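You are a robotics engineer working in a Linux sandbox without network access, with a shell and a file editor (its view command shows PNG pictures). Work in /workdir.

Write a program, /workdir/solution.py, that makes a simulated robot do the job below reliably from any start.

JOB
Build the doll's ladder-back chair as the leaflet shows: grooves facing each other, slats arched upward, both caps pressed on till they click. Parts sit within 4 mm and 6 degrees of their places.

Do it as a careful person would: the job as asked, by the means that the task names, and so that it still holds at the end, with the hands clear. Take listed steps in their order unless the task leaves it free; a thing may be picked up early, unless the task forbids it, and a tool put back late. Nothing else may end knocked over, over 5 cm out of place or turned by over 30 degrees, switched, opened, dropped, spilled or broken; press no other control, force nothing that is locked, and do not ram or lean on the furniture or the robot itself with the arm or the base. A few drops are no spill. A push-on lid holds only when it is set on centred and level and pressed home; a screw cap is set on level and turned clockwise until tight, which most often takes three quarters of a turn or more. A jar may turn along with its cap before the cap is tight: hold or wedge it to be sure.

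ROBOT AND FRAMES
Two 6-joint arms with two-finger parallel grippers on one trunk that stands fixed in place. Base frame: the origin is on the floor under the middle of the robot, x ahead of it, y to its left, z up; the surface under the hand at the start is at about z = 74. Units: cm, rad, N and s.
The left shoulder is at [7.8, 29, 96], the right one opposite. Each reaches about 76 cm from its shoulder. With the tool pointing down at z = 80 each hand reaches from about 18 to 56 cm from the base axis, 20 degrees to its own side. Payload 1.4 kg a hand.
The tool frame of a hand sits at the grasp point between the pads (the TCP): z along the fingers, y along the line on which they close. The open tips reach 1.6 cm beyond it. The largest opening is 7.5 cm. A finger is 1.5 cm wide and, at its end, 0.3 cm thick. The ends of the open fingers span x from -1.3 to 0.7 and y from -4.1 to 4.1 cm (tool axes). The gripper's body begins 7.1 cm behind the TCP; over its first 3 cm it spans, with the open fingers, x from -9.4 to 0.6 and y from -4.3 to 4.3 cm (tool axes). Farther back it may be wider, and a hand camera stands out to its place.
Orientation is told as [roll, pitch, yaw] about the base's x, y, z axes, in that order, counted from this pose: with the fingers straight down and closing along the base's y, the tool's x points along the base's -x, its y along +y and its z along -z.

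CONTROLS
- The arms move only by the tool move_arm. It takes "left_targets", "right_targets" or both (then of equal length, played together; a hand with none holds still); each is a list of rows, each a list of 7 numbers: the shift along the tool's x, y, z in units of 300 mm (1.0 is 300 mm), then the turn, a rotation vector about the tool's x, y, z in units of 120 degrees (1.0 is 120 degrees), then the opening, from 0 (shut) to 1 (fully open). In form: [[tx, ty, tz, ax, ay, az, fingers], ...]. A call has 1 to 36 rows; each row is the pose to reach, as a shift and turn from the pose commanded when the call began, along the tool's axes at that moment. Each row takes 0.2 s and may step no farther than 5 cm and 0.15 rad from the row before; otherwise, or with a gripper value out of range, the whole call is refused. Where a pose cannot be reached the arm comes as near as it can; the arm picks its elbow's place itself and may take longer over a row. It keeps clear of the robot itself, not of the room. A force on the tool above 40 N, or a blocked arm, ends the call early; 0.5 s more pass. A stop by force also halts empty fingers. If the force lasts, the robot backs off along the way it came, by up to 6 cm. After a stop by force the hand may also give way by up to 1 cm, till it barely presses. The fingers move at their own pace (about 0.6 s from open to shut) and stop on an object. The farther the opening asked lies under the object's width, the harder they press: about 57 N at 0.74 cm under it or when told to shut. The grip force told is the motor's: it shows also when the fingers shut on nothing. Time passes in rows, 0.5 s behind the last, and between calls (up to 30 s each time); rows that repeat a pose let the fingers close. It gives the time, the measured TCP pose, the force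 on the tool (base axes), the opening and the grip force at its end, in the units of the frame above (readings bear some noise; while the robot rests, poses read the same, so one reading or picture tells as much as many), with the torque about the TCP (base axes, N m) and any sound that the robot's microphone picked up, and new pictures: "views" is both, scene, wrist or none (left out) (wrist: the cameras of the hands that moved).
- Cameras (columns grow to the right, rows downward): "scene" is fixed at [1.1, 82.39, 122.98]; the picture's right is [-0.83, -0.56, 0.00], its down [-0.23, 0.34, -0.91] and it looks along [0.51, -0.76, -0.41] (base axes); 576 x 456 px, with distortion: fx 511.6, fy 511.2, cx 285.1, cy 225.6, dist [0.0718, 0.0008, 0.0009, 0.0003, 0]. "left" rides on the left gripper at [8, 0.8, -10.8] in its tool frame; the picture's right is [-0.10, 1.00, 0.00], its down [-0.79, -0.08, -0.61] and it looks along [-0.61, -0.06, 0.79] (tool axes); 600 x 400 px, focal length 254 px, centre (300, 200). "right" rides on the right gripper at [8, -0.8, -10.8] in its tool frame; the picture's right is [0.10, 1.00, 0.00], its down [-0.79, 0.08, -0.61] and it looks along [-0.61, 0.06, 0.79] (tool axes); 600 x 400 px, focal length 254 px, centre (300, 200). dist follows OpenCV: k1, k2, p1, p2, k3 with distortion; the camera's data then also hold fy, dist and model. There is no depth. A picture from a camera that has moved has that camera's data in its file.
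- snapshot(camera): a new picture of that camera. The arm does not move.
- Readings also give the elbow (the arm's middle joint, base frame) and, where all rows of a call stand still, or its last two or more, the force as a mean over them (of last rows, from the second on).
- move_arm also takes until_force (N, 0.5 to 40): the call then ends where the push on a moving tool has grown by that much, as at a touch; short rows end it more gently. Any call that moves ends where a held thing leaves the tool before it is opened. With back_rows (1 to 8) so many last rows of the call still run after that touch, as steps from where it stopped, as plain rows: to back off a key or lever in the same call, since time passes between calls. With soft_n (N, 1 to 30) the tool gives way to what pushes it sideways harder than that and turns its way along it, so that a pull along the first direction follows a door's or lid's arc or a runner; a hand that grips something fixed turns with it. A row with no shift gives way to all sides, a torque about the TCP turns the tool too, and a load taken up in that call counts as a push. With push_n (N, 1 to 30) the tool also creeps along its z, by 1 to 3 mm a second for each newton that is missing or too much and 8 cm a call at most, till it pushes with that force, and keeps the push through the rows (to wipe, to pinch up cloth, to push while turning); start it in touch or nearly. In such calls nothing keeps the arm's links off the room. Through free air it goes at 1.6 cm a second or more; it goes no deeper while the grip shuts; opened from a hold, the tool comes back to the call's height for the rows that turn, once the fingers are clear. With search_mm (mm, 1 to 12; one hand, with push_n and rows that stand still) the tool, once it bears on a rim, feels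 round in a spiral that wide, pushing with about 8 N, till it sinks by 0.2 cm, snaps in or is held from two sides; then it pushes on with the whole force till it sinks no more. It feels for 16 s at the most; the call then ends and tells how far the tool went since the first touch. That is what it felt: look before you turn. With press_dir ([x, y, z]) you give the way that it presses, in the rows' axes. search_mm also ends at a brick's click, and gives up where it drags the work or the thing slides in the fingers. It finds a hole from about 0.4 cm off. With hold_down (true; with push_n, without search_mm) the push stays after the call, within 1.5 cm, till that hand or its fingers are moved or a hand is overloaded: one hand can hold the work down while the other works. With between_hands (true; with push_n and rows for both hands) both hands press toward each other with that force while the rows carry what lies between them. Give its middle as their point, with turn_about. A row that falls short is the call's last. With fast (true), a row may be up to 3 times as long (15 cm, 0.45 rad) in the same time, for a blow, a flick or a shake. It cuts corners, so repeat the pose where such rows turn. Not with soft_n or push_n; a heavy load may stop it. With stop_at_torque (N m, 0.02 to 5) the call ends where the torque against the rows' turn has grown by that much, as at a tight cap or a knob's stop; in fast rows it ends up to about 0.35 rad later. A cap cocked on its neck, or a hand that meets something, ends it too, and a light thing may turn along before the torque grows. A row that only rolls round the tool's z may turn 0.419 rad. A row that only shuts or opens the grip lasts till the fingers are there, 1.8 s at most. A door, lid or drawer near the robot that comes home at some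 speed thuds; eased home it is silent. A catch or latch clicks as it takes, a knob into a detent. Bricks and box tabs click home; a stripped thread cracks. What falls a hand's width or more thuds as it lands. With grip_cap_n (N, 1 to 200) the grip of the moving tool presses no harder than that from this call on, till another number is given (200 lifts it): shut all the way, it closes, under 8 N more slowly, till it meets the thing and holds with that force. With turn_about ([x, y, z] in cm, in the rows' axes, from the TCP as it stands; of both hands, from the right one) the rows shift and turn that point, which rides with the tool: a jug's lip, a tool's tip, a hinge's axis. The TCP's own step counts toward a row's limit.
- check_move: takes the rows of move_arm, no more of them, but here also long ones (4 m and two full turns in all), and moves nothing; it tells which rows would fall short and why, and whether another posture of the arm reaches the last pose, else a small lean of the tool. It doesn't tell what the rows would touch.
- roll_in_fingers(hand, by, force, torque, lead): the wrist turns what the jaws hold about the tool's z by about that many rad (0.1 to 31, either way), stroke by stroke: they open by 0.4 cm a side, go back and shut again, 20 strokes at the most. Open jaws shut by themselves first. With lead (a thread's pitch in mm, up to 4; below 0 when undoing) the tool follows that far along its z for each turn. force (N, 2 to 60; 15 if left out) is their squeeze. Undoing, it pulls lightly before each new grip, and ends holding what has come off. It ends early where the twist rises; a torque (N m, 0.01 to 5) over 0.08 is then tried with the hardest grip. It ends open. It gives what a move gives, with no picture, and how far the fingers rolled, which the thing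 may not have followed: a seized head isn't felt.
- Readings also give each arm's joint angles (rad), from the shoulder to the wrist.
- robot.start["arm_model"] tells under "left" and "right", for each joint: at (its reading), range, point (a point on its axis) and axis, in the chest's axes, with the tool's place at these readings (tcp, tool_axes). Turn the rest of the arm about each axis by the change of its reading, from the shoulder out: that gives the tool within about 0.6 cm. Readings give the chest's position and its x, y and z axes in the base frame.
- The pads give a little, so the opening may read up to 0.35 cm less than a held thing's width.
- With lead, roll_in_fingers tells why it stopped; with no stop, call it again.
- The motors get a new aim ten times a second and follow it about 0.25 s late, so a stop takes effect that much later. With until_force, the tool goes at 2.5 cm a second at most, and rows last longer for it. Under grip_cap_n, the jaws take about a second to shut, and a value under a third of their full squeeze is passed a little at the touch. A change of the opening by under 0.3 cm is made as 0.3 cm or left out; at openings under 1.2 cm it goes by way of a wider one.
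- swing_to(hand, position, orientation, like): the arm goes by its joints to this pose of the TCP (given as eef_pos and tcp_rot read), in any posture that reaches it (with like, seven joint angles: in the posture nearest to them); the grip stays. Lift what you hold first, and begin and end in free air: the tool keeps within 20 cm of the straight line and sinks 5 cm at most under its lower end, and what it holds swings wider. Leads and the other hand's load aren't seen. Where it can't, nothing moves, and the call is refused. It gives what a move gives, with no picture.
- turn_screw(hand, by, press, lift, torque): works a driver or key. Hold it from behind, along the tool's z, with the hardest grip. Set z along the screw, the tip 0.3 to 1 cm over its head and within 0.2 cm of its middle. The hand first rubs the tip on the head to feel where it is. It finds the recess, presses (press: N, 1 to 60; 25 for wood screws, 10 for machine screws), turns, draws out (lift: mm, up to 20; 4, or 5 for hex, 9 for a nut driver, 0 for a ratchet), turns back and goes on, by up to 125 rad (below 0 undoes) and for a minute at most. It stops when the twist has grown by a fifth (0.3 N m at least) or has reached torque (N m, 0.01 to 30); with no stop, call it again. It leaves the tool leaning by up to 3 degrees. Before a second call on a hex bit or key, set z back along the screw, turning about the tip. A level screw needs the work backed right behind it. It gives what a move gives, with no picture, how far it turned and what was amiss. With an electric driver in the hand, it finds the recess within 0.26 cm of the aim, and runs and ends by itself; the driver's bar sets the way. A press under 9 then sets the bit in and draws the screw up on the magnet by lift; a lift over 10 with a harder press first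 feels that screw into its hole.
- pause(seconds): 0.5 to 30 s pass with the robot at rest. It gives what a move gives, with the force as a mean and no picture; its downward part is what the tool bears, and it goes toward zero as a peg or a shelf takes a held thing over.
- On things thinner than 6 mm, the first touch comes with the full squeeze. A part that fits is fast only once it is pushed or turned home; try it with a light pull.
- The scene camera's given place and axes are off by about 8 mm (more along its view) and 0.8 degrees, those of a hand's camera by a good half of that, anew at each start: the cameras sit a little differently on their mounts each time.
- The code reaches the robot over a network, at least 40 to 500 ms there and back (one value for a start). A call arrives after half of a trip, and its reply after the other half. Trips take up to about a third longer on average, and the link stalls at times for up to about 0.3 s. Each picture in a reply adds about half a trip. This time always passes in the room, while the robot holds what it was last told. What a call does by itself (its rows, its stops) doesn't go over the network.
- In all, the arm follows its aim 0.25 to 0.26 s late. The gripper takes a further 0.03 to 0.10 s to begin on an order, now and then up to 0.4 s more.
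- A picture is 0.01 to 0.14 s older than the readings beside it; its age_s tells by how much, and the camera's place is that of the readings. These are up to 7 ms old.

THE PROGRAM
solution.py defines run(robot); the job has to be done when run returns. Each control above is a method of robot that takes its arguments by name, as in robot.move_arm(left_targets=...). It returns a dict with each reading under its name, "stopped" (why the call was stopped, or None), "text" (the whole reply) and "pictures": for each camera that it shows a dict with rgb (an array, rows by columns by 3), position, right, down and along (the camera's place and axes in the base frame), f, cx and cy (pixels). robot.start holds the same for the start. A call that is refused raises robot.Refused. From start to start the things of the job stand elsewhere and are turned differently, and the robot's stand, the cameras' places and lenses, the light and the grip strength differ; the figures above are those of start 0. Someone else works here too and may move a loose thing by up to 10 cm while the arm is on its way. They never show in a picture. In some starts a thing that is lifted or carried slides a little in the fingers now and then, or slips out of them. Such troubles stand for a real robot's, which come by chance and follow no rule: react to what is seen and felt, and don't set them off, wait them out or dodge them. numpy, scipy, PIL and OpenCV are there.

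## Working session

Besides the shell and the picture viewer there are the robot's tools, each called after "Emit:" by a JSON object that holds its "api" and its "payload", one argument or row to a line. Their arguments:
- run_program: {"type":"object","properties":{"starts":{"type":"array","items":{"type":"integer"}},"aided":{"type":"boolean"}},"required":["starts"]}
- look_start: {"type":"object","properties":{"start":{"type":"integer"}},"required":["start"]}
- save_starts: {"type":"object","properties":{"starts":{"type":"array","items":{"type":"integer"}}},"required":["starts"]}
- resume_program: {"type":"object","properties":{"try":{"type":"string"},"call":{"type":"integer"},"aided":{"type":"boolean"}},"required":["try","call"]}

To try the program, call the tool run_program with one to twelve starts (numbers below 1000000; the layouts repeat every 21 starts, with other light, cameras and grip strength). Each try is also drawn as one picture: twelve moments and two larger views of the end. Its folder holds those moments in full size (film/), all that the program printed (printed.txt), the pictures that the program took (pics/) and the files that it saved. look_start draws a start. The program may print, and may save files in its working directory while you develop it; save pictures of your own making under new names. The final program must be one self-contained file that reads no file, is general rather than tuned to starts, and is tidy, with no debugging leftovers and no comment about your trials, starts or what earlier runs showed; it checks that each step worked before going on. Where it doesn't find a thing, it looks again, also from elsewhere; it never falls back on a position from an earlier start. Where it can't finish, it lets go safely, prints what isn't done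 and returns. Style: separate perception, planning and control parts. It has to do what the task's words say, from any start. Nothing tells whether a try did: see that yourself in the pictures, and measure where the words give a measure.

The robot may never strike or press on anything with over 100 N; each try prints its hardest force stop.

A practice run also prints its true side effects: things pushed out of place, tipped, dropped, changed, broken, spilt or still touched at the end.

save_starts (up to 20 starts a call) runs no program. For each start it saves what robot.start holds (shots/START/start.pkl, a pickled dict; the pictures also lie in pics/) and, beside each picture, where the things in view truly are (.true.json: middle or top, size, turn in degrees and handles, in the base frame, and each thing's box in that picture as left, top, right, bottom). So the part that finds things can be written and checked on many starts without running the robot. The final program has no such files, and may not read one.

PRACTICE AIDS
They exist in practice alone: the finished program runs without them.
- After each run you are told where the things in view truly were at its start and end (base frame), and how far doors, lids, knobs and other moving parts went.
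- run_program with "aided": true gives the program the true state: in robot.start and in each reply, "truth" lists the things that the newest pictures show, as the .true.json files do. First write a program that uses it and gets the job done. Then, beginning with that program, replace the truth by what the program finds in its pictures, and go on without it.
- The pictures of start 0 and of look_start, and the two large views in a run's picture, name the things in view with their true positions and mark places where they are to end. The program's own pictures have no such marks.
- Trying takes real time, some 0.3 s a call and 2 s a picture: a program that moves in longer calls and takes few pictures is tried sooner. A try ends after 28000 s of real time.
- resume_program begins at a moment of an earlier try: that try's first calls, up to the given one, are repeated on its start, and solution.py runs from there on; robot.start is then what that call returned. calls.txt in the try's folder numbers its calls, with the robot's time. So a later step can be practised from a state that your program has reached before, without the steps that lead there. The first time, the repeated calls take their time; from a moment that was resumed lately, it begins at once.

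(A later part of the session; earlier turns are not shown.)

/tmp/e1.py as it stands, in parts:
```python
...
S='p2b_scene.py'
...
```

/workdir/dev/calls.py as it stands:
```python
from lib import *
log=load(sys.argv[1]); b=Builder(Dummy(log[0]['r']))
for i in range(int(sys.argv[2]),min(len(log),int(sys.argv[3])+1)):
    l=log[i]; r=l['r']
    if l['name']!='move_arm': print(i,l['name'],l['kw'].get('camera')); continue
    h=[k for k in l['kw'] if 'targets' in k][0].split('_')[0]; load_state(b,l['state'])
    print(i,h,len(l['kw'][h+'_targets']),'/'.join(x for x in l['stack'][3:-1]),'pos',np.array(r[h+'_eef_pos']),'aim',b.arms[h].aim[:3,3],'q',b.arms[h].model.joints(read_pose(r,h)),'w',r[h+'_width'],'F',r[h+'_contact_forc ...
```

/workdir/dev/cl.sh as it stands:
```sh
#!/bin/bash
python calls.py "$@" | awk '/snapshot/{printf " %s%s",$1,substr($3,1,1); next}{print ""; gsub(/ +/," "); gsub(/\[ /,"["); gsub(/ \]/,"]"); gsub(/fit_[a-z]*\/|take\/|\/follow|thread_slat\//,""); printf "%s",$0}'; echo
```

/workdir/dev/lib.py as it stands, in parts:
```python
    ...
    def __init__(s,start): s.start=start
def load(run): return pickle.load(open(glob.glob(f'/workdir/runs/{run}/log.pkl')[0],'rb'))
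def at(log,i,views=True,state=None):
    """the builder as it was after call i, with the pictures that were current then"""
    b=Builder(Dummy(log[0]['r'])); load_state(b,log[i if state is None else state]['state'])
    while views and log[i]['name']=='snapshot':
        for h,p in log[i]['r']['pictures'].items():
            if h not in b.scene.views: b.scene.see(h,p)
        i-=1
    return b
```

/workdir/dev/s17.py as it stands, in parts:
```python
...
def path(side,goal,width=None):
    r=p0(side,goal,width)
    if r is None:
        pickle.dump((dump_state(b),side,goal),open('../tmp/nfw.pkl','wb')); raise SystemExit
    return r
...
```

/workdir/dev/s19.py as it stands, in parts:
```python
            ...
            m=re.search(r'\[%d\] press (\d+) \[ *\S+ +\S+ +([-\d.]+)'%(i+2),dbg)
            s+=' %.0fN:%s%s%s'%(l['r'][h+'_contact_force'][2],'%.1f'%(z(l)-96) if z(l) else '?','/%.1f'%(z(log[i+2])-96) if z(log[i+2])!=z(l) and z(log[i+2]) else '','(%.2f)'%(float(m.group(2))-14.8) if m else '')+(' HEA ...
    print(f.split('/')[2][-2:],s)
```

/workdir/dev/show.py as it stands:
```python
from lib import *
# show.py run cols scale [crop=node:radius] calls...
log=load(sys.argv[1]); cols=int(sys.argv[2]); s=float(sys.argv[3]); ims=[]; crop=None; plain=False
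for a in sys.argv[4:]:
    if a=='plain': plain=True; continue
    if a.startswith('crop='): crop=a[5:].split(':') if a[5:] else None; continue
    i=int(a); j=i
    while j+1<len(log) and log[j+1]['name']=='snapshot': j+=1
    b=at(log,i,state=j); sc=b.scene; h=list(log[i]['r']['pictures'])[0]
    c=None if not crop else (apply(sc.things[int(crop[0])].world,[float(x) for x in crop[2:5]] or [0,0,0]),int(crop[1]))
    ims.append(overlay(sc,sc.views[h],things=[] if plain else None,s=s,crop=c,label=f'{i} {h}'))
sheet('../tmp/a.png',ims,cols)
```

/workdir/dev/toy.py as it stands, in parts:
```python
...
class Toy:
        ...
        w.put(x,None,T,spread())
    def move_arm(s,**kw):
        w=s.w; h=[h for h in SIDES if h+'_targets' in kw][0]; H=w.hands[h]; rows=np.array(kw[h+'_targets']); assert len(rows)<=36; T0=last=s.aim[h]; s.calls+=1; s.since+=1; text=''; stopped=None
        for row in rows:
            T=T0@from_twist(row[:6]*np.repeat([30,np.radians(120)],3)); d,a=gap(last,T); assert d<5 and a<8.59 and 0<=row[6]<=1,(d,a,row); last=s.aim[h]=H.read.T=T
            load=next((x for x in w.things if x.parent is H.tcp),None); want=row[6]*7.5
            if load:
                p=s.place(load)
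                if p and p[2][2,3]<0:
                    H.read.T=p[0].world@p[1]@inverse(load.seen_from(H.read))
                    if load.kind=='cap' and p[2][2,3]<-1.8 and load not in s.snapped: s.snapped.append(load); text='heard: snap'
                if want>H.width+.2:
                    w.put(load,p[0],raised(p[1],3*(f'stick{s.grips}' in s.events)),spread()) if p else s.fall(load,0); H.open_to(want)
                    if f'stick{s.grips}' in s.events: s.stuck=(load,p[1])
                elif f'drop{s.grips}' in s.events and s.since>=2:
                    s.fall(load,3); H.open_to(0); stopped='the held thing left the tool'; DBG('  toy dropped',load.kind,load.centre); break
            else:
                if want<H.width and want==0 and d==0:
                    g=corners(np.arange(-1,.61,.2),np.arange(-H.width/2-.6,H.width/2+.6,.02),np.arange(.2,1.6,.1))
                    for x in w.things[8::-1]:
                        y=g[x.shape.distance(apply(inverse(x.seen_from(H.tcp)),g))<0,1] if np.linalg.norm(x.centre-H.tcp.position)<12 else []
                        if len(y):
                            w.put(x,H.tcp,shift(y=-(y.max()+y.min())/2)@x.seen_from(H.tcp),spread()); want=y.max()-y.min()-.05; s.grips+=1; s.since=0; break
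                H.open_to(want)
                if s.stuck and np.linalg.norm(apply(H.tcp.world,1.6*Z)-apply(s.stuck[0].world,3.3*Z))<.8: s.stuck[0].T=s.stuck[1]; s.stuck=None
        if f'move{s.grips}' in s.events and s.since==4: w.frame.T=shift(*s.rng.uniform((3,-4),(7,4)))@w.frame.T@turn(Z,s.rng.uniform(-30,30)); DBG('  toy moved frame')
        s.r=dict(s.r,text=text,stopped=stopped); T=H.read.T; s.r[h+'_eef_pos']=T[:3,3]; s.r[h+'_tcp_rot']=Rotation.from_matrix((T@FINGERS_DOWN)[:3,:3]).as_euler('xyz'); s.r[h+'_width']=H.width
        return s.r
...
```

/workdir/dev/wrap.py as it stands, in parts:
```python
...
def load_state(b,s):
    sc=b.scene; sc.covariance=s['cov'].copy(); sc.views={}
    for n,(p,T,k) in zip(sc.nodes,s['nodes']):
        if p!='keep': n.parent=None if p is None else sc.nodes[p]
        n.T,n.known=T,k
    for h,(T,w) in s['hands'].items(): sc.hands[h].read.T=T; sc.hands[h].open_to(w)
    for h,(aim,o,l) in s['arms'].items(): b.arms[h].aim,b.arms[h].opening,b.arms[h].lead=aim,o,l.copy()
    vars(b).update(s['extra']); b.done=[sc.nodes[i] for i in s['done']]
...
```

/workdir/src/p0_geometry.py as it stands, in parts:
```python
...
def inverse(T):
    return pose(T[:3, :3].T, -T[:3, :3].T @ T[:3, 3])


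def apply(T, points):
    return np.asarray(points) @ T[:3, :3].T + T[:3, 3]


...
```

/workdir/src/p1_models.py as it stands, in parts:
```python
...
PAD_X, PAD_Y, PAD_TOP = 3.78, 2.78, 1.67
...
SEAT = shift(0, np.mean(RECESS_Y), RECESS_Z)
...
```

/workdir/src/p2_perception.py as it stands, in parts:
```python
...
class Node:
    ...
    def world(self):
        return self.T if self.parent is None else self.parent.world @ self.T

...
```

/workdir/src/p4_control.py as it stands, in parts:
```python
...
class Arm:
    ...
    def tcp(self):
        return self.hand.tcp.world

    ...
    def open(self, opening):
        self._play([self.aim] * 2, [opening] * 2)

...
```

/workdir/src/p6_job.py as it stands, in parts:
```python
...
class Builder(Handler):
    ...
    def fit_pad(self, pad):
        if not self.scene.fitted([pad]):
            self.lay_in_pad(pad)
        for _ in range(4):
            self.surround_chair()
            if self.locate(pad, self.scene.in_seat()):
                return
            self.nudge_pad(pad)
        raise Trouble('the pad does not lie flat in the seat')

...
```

```bash
cd /workdir; for r in runs/018_start*; do echo "== $r"; awk '/\] pad (left|right)/{p=1} p' $r/dbg.txt | grep -E "pull|sits pad|nudge|DOWN|\] pad " | sed -E 's/( [a-z]{2}[LR][0-9]{2})+.*$//; s/ +/ /g' | cut -c1-90 | tr '\n' ';'; echo; done; grep -n "PAD_X\|RECESS_Y\|RECESS_X\|SEAT =\|SEAT_Z\b" src/p1_models.py | head -12
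```

```text
== runs/018_start33
[311] pad right [ -0.28 0. 2.43 0. 170. 0. ] 0.0;[337] DOWN [ 0.08 -0.06 -0.25] [ 0. -1.1 3.2];[340] pull 0.65 [ 0.07 -0.06 -0.25] 0.1;[343] pull 0.9 [ 0.07 -0.05 -0.24] 0.11;[346] pull 1.15 [ 0.07 -0.05 -0.23] 0.11;[354] sits pad 0.34 6.02 False;[354] nudge [0. 1. 0.] 0.25 6.34 right [ 0.41 -1.37 9.29 -157.77 -3.85 20.77];[373] sits pad 0.34 6.06 False;[373] nudge [0. 1. 0.] 0.28 6.53 right [ 0.41 -1.34 9.29 -157.77 -3.85 20.77];[398] sits pad 0.32 5.81 False;[398] nudge [0. 1. 0.] 0.22 6.52 right [ 0.41 -1.4 9.29 -157.77 -3.85 20.77];[422] sits pad 0.06 0.09 False;[426] sits pad 0.07 0.21 False;
== runs/018_start34
[388] pad right [ 0.28 -0. 2.43 -179.32 0. 15.69] 0.0;[414] DOWN [-0.04 0.1 -0.57] [ 0.2 -0.7 1.8];[417] pull 0.65 [-0.03 0.07 -0.53] 0.1;[420] pull 0.9 [-0.02 0.04 -0.51] 0.07;[423] pull 1.15 [-0.02 -0.04 -0.49] 0.18;[431] sits pad 0.03 0.38 False;[435] sits pad 0.03 0.35 False;
== runs/018_start35
[350] pad right [ 0.28 -0. 2.43 -179.32 0. 15.69] 0.0;[377] DOWN [ 0.01 0.03 -0.49] [-0.8 -0.5 2.1];[380] pull 0.65 [ 0.02 0.03 -0.47] 0.06;[383] pull 0.9 [ 0.03 0.02 -0.46] 0.02;[386] pull 1.15 [ 0.02 -0.02 -0.46] 0.18;[394] sits pad 0.03 0.19 False;[398] sits pad 0.06 1.2 False;
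== runs/018_start36

== runs/018_start37
[390] pad right [ -0.28 0. 2.43 0. 170. 0. ] 0.0;[418] DOWN [ 0.05 -0.02 -0.3 ] [-0.9 -0.3 4.7];[421] pull 0.65 [ 0.04 -0.02 -0.3 ] 0.09;[424] pull 0.9 [ 0.04 -0.01 -0.29] 0.13;[427] pull 1.15 [ 0.04 -0.01 -0.29] 0.18;[436] sits pad 0.36 6.32 False;[436] nudge [0. 1. 0.] 0.29 6.3 right [ 0.41 -1.33 9.29 -157.77 -3.85 20.77];[458] sits pad 0.04 0.23 False;[462] sits pad 0.07 1.04 False;
== runs/018_start38
[392] pad right [ -0.28 0. 2.43 0. 170. 0. ] 0.0;[417] DOWN [ 0.07 -0.01 -0.22] [ 0.4 -0.8 4.9];[420] pull 0.65 [ 0.07 -0.01 -0.21] 0.15;[423] pull 0.9 [ 0.08 -0.02 -0.19] 0.14;[426] pull 1.15 [ 0.07 -0.02 -0.19] 0.15;[435] sits pad 0.37 6.09 False;[435] nudge [0. 1. 0.] 0.31 6.4 right [ 0.41 -1.31 9.29 -157.77 -3.85 20.77];[455] sits pad 0.39 6.22 False;[455] nudge [0. 1. 0.] 0.38 6.65 right [ 0.41 -1.24 9.29 -157.77 -3.85 20.77];[475] sits pad 0.04 0.39 False;[479] sits pad 0.04 0.96 False;
== runs/018_start39
[377] pad right [ 0.28 -0. 2.43 -179.32 0. 15.69] 0.0;[409] DOWN [ 0.03 -0.03 -0.49] [-0.5 0.8 2.4];[412] pull 0.65 [ 0.03 -0.05 -0.47] 0.12;[415] pull 0.9 [ 0.03 -0.05 -0.46] 0.14;[418] pull 1.15 [ 0.03 -0.07 -0.47] 0.21;[427] sits pad 0.05 0.36 False;[431] sits pad 0.07 0.98 False;
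== runs/018_start40

== runs/018_start41
[451] pad right [ -0.28 0. 2.43 0. 170. 0. ] 0.0;[477] DOWN [ 0.03 -0.09 -0.41] [-1.3 0.2 3.9];[480] pull 0.65 [ 0.03 -0.09 -0.4 ] 0.15;[483] pull 0.9 [ 0.03 -0.08 -0.4 ] 0.13;[486] pull 1.15 [ 0.03 -0.08 -0.39] 0.26;[495] sits pad 0.03 0.32 False;[499] sits pad 0.05 0.71 False;
== runs/018_start43
[406] pad right [ -0.28 0. 2.43 0. 170. 0. ] 0.0;[432] DOWN [ 0.09 -0.1 -0.1 ] [ 0.3 -1.2 5.9];[438] DOWN [ 0.1 0.01 -0.08] [-1. -0.6 4.6];[444] DOWN [ 0.08 -0.08 -0.1 ] [-1.7 -0.2 4.9];[450] DOWN [-0.02 0.21 -0.43] [-0.9 -0.1 2.1];[453] pull 0.65 [-0. 0.21 -0.44] 0.09;[456] pull 0.9 [ 0.01 0.23 -0.45] 0.08;[459] pull 1.15 [ 0.04 0.23 -0.42] 1.56;[467] sits pad 0.51 6.1 False;[467] nudge [0. 1. 0.] 0.48 6.06 right [ 0.41 -1.14 9.29 -157.77 -3.85 20.77];[490] sits pad 0.03 0.21 False;[494] sits pad 0.07 0.74 False;
== runs/018_start44
[555] pad right [ 0.28 -0. 2.43 -179.32 0. 15.69] 0.0;[584] DOWN [ 0.08 -0.1 -0.18] [-1.5 -0.3 6.4];[590] DOWN [ 0.05 0.23 -0.45] [-1. -0.5 3.8];[593] pull 0.65 [-0.07 0.03 -0.41] 0.06;[596] pull 0.9 [ 0.06 0.23 -0.4 ] 0.08;[599] pull 1.15 [ 0.06 0.22 -0.42] 0.62;[607] sits pad 0.52 5.78 False;[607] nudge [0. 1. 0.] 0.52 6.05 right [ 0.41 -1.1 9.29 -157.77 -3.85 20.77];[626] sits pad 0.47 6.15 False;[626] nudge [0. 1. 0.] 0.49 6.28 right [ 0.41 -1.14 9.29 -157.77 -3.85 20.77];[648] sits pad 0.39 6.49 False;[648] nudge [0. 1. 0.] 0.37 6.51 left [ -0.41 -1.25 9.29 3.96 162.44 30.11];[667] sits pad 0.05 0.46 False;[671] sits pad 0.11 1.19 False;
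== runs/018_start45
[404] pad right [ 0.28 -0. 2.43 -179.32 0. 15.69] 0.0;[415] pad right [ 0.28 -0. 2.43 -179.32 0. 15.69] 0.0;[441] DOWN [ 0.07 -0.1 -0.27] [-1.4 -1. 3.7];[444] pull 0.65 [ 0.07 -0.09 -0.26] 0.1;[447] pull 0.9 [ 0.07 -0.09 -0.26] 0.15;[450] pull 1.15 [ 0.07 -0.09 -0.26] 0.17;[459] sits pad 0.3 6.02 False;[459] nudge [0. 1. 0.] 0.21 6.41 right [ 0.41 -1.41 9.29 -157.77 -3.85 20.77];[479] sits pad 0.07 0.37 False;[483] sits pad 0.05 0.59 False;
9:SEAT_Z = 8.5
11:RECESS_X, RECESS_Y, RECESS_Z = 3.86, (-3.59, 2.11), 7.95
15:PAD_X, PAD_Y, PAD_TOP = 3.78, 2.78, 1.67
19:SOCKETS = [shift(m * SOCKET_X, SOCKET_Y, SEAT_Z - TENON) @ turn(Z, 90 + 90 * m) for m in (-1, 1)]
20:GROOVES_TOP = shift(0, SOCKET_Y, SEAT_Z - TENON + POST_TOP)
21:RUNGS = [shift(0, SOCKET_Y, SEAT_Z - TENON + GROOVE_FOOT + level * SLAT_HEIGHT) for level in range(3)]
22:SEAT = shift(0, np.mean(RECESS_Y), RECESS_Z)
133:    shape.ring((-wide, wide), (-deep, deep), SEAT_Z)
134:    for z in (SEAT_Z, RECESS_Z):
135:        shape.ring((-RECESS_X, RECESS_X), RECESS_Y, z)
139:    for m, inner in zip((-1, 1), RECESS_Y):
140:        shape.solid(corners((-wide, wide), (inner, m * deep), (under, SEAT_Z)))
```

```bash
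cd /workdir/dev; export OMP_NUM_THREADS=1 OPENBLAS_NUM_THREADS=1; cat > s24.py <<'E'
from lib import *
for run in sys.argv[1:]:
  for r in sorted(glob.glob('/workdir/runs/'+run)):
    if 'nudge' not in open(r+'/dbg.txt').read(): continue
    log=load(os.path.basename(r)); print(r[-11:]); b=at(log,4)
    for i,l in enumerate(log):
        if 'nudge_pad' in l.get('stack',[]) and l['name']=='move_arm' and l['stack'][-3]=='nudge_pad':
            h=list(l['kw'])[0].split('_')[0]; s=''
            for j in ([i-1,i] if log[i-1]['name']=='snapshot' else [i]):
                load_state(b,log[j]['state']); sc=b.scene; hand=sc.hands[h]; S=inverse(sc.frame.world@SEAT)
                tip=lambda T:max([apply(S@T,(0,m*hand.width/2,1.6)) for m in(-1,1)],key=lambda p:p[1])-(0,PAD_Y,0)
                s+=('\n %d '%i if j<i else '')+str(tip(hand.tcp.world)).replace('  ',' ')
            print(s,'F%.0f'%np.linalg.norm(l['r'][h+'_contact_force']),end=' ')
    print()
E
python s24.py '018_*'
```

```text
018_start33

018_start37

018_start38

018_start43

018_start44

018_start45
```

```bash
cd /workdir/dev; export OMP_NUM_THREADS=1 OPENBLAS_NUM_THREADS=1; sed -i "s/l\['stack'\]\[-3\]=='nudge_pad'/l['stack'][-4]=='nudge_pad'/" s24.py; python s24.py '018_*'; sed -n '/^def pad_shape/,/^def /p' ../src/p1_models.py; sed -n '/def give/,$p' ../src/p3a_kin.py; grep -n STIFF ../src/p3a_kin.py
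```

```text
018_start33

 362 [0.5 0.08 2.6 ][0.06 1.02 2.45] F6 [-0.19 0.85 2.55] F4 [-0.12 1.73 2.57] F5 [-0.17 1.61 2.68] F2 [0.17 0.42 0.91] F1 [-0.17 0.2  0.92] F1 [-0.05 0.71 0.89] F2 [0.07 0.66 1.16] F1 
 411 [0.47 0.02 2.53][0.02 0.61 1.23] F0 [-0.16 0.2  1.04] F2 [-0.04 0.89 1.26] F2 [0.02 0.86 1.48] F1 
018_start37

 447 [0.42 0.27 2.6 ][-0.04 0.78 1.4 ] F1 [-0.13 -0.1  0.89] F2 [-0.08 0.7  0.98] F1 [0.11 0.6 1.19] F1 
018_start38

 444 [0.62 0.09 2.7 ][-0.01 1.36 2.61] F7 [-0.15 1.18 2.63] F4 [-0.14 1.78 2.61] F7 [-0.16 1.67 2.69] F2 
 464 [0.4 0.2 2.75][0.13 0.84 1.15] F2 [0.05 0.17 1.01] F2 [0.02 0.97 1.14] F2 [0.14 0.92 1.29] F1 
018_start43
[-0.17 0.7  1.01] F2 [-0.16 0.07 0.93] F1 [-0.13 0.95 0.97] F2 [-0.06 0.9  1.27] F2 
018_start44

 615 [0.64 0.4 2.67][-0.36 1.49 2.67] F8 [-0.52 1.29 2.8 ] F5 [-0.42 2.04 2.71] F6 [-0.4  1.96 2.8 ] F2 
 637 [0.38 0.2 2.68][-0.49 1.59 2.68] F5 [-0.75 1.19 2.76] F4 [-0.59 2.02 2.75] F5 [-0.59 1.9  2.83] F2 
 657 [-0.27 0.09 2.65][-0.05 0.46 1.12] F1 [ 0.26 -0.07 1.28] F2 [0.05 0.76 1.09] F2 [-0.02 0.79 1.4 ] F1 
018_start45

 468 [0.28 0.08 2.48][-0.18 0.89 1.41] F1 [-0.04 0.22 1.02] F2 [-0.11 0.96 1.16] F1 [0.06 0.75 1.26] F2 
def pad_shape():
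    shape = Shape()
    shape.box((-PAD_X, PAD_X), (-PAD_Y, PAD_Y), (0, 0.55))
    shape.box((-3.71, 3.71), (-2.72, 2.72), (0.55, PAD_TOP), rings=[1])
    return shape


def board_shape(holder, racks):
    def give(self, q, force, point):
        """How far the joints' aims must lead for the hand to push with a force at a point."""
        torques = [np.cross(point - F[:3, 3], force) @ F[:3, :3] @ axis for F, axis in zip(self.frames(q), self.AXES)]
        return np.array(torques) / self.STIFFNESS

    def outward(self, point):
        """The heading from the shoulder to a point."""
        return heading(np.asarray(point)[:2] - self.base[:2])
11:    STIFFNESS = 100 * np.array([80.0, 80.0, 80.0, 10.0, 10.0, 10.0])    # N cm per rad
62:        return np.array(torques) / self.STIFFNESS
```

```bash
cd /workdir/dev; export OMP_NUM_THREADS=1 OPENBLAS_NUM_THREADS=1; ./cl.sh 018_start44 608 624 | cut -c1-200;  python show.py 018_start44 3 2.6 crop=1:110:0:0:1 611 615 637
```

```text
608 right 12 nudge_pad/approach/reach/_play pos [30.61 -2.85 88.94] aim [30.86 -2.75 88.94] q [0.91 0.13 1.86 -2.44 0.05 0.94] w 7.49 F [0.1, 1.1, 0.2] 
609 right 8 nudge_pad/approach/settle/_play pos [31.36 -2.4 88.69] aim [31.5 -2.45 87.96] q [0.9 0.15 1.85 -2.47 0.05 0.96] w 7.49 F [-0.3, -0.2, 0.8]  610r
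611 right 11 nudge_pad/approach/settle/_play pos [32.96 -0.9 85.4] aim [32.98 -0.64 84.53] q [0.91 0.26 1.9 -2.69 0. 0.95] w 7.49 F [-1.9, -1.9, 2.6]  612r
613 right 9 nudge_pad/approach/settle/_play pos [33.02 -0.44 85.39] aim [33.07 -0.18 84.75] q [0.91 0.27 1.88 -2.67 0.02 0.94] w 7.49 F [-1.3, -0.9, 1.6]  614r
615 right 10 nudge_pad/glide/_play pos [33.81 0.74 85.23] aim [33.4 0.46 83.25] q [0.92 0.3 1.86 -2.72 0.01 0.94] w 7.49 F [-3.1, -2.5, 6.9] 
616 right 9 nudge_pad/glide/_play pos [33.55 0.83 85.21] aim [32.02 0.08 83.25] q [0.93 0.29 1.9 -2.77 -0. 0.94] w 7.49 F [2.0, 0.1, 4.2] 
617 right 10 nudge_pad/glide/_play pos [34.31 0.89 85.17] aim [33.69 0.49 83.21] q [0.91 0.32 1.85 -2.73 0.01 0.96] w 7.49 F [-2.2, -1.9, 4.7] 
618 right 6 nudge_pad/glide/_play pos [34.25 0.84 85.3] aim [33.69 0.49 84.2] q [0.91 0.31 1.84 -2.71 0.02 0.96] w 7.49 F [-0.6, -1.4, 1.4] 
619 right 6 nudge_pad/withdraw/glide/_play pos [32.66 -0.74 89.08] aim [32.85 -0.67 89.1] q [0.91 0.17 1.85 -2.56 0.03 0.95] w 7.49 F [-0.2, -0.3, -0.1]  620l 621r
622 right 24 surround_chair/face_chair/reach/_play pos [29.57 -5.46 92.39] aim [29.96 -5.45 92.09] q [0.83 0.26 1.5 -1.88 -0.27 -0.94] w 0.0 F [-1.0, -0.7, -0.8] 
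623 right 7 surround_chair/face_chair/reach/_play pos [30.85 -5.94 91.54] aim [31.03 -6.06 90.87] q [0.81 0.3 1.47 -1.8 -0.34 -1.39] w 0.0 F [0.0, 0.3, 1.3] 
624 left 4 surround_chair/watch/travel/_play pos [39.19 14.75 92.79] aim [39.25 14.44 92.5] q [-0.41 0.33 1.39 -1.94 -0.05 -0.] w 0.0 F [-0.9, 0.8, -0.4] Traceback (most recent call last):
  File "/workdir/dev/show.py", line 9, in <module>
    b=at(log,i,state=j); sc=b.scene; h=list(log[i]['r']['pictures'])[0]
                                       ~~~~~~~~~~~~~~~~~~~~~~~~~~~~~^^^
IndexError: list index out of range
```

View /workdir/tmp/a.png

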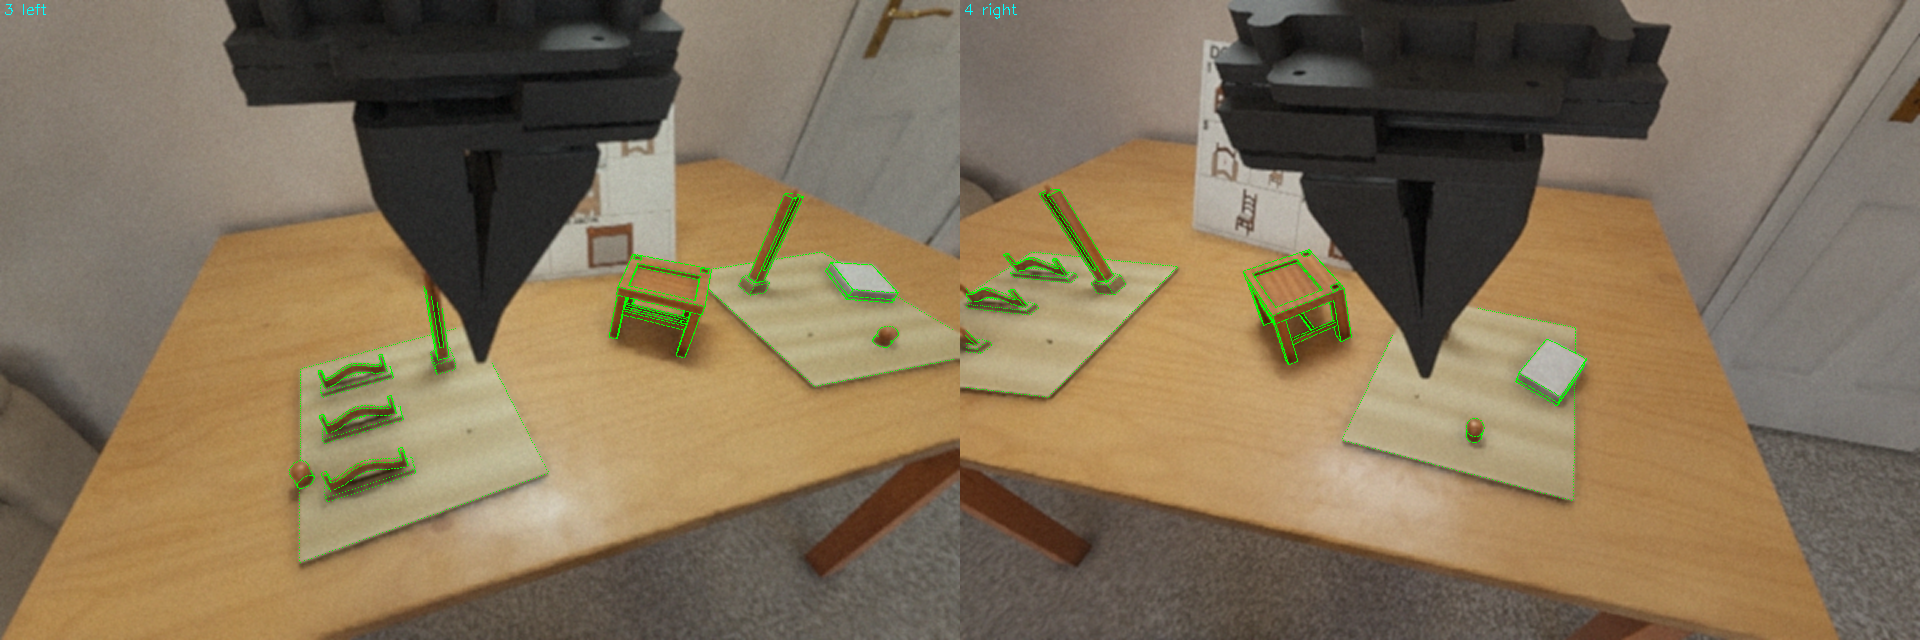

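```bash
cd /workdir/dev; export OMP_NUM_THREADS=1 OPENBLAS_NUM_THREADS=1; python show.py 018_start44 3 1.7 crop=1:170:0:0:4 610 612 614
```

```text
(no output)
```

View /workdir/tmp/a.png

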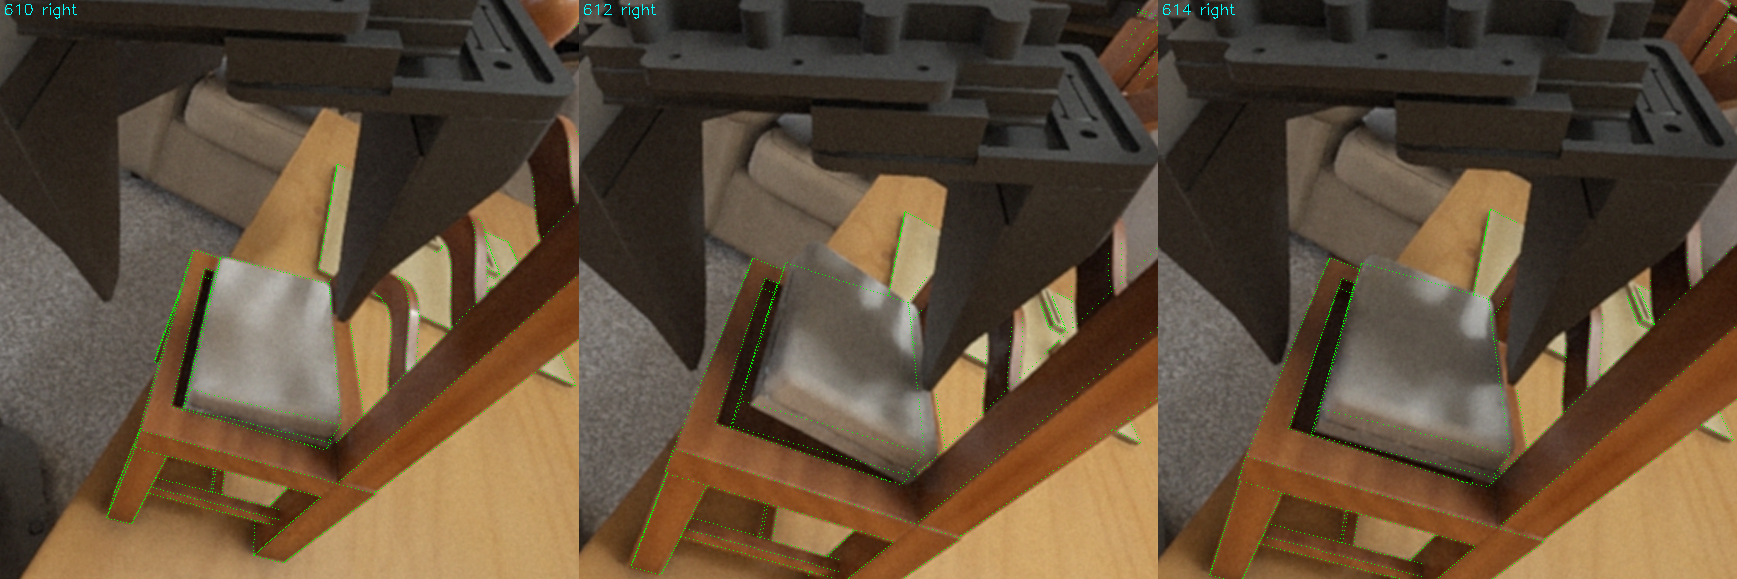

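```bash
cd /workdir/dev; cat ed.py; ls; cat x_res.py; cat x_pad.py 2>/dev/null; sed -n '/^def frame_shape/,/^def /p;/^def finger_shape/,/^def /p' ../src/p1_models.py; sed -n '/^def tips_at/,/^def /p' ../src/p3b_planner.py
```

```text
def sub(path, old, new, count=1):
    path='/workdir/src/'+path if '/' not in path else path
    s=open(path).read(); assert s.count(old)>=1, (path, old[:60]); assert count!=1 or s.count(old)==1,(path,'multi',old[:60]); open(path,'w').write(s.replace(old,new))
def block(path, start, end, new):
    path='/workdir/src/'+path if '/' not in path else path
    s=open(path).read(); assert s.count(start)==1,(path,start,s.count(start)); a=s.index(start); b=s.index(end,a+1) if end else len(s); open(path,'w').write(s[:a]+new+s[b:])
b1.py
b2.py
ba.py
base.py
brief.sh
build.sh
c1.py
c2.py
c3.py
c4.py
calls.py
cl.sh
d1.py
d2.py
e1.py
e2.py
e3.py
e4.py
e5.py
e6.py
ed.py
fake.py
j1.py
k1.py
lag.py
lib.py
mont.py
plot.py
r1.py
r2.py
rec.py
rec2.py
s1.py
s10.py
s11.py
s12.py
s13.py
s14.py
s15.py
s16.py
s17.py
s18.py
s19.py
s2.py
s20.py
s21.py
s22.py
s23.py
s24.py
s3.py
s4.py
s5.py
s6.py
s7.py
s8.py
s9.py
show.py
t.py
t1.py
t10.py
t11.py
t12.py
t2.py
t3.py
t4.py
t5.py
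t6.py
t7.py
t8.py
t9.py
toy.py
truth.py
vis0.py
wrap.py
x_body.py
x_meet.py
x_post.py
x_res.py
x_survey.py
def main(robot):
    b=resumed(robot,'015_start30',358)
    b.fit_pad(b.scene.pad)
    b.back_off(False)
    for arm in b.arms.values():
        def show(s): DBG(s,arm.side,arm.reply['time_s'],tw(inverse(arm.aim)@arm.hand.read.T),arm.model.joints(arm.aim)-arm.model.joints(arm.hand.read.T))
        goal=b.planner.lookout(arm.side)
        arm.settle(goal,0); show('before')
        true=arm.aim; arm.aim=true@shift(1,1,0)@turn(X,3); arm.adrift=True
        arm.anchor(); show('anchored'); DBG(arm.reply['text'][:1500])
        arm.settle(goal,0); show('after')
def frame_shape():
    shape = Shape()
    wide, deep, under = 4.99, 4.38, 7.25
    shape.ring((-wide, wide), (-deep, deep), SEAT_Z)
    for z in (SEAT_Z, RECESS_Z):
        shape.ring((-RECESS_X, RECESS_X), RECESS_Y, z)
    shape.line((-wide, 2.82, under), (-wide, -deep, under), (wide, -deep, under), (wide, 2.82, under))
    shape.line((-3.46, deep, under), (3.46, deep, under))
    shape.solid(corners((-wide, wide), (-deep, deep), (under, RECESS_Z)))
    for m, inner in zip((-1, 1), RECESS_Y):
        shape.solid(corners((-wide, wide), (inner, m * deep), (under, SEAT_Z)))
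        shape.solid(corners((m * RECESS_X, m * wide), (-deep, deep), (under, SEAT_Z)))
        shape.ring((m * SOCKET_X - 0.475, m * SOCKET_X + 0.475), (SOCKET_Y - 0.475, SOCKET_Y + 0.475), SEAT_Z)
        shape.uprights([m * wide], (-deep, deep), (under, SEAT_Z))
        shape.box((m * 3.46, m * wide), (2.82, deep), (0, under), rings=[0])
        shape.box((m * 3.84, m * 4.89), (-4.32, -3.15), (0, under), rings=[0])
        shape.solid(corners((m * 4.09, m * 4.51), (-3.15, 2.82), (2.64, 3.29)))
        for x, z in itertools.product((m * 4.09, m * 4.51), (2.64, 3.29)):
            shape.line((x, -3.15, z), (x, 2.82, z))
    for x, ys, zs in ((4.09, (-0.33, 0.1), (2.77, 3.17)), (3.81, (-3.92, -3.45), (4.05, 4.7))):
        shape.solid(corners((-x, x), ys, zs))
        for y, z in itertools.product(ys, zs):
            shape.line((-x, y, z), (x, y, z))
    return shape


def post_shape():
def finger_shape(m):
    """The finger on the side m of the tool's y, with its pad at y = 0."""
    shape = Shape()
    front = np.array([(0.62, 0.26, 1.6), (0.72, 0.41, 0.3), (0.72, 0.67, -1.18), (0.75, 2.19, -4.84)]) * (1, m, 1)
    back = np.array([(0.6, 0, 1.6), (-0.57, 0, 1.58), (-2.59, 0, -1.11), (-3.83, 0, -3.14)])
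    shape.line(*front[::-1], *back)
    shape.solid(np.vstack([front[:3], front[:3] * (1, 0, 1), back[:3], back[:3] + 0.26 * m * Y]))
    shape.solid(np.vstack([front[2:], front[2:] * (1, 0, 1), back[2:], back[2:] + 0.5 * m * Y,
                           corners((-7.0, 0.7), (0, 2.5 * m), [-7.0]), [(0.7, 2.5 * m, -5.8)]]))
    return shape


def palm_shape(camera):
def tips_at(point, yaw, pitch):
    """The tool's pose with the lowest corner of the fingertips at the height of a point, and centred over it."""
    return tool_pose(np.add(point, 0.6 * abs(np.sin(np.radians(pitch))) * Z), yaw, pitch) @ shift(z=-1.6)


def grasps_for(kind):
```

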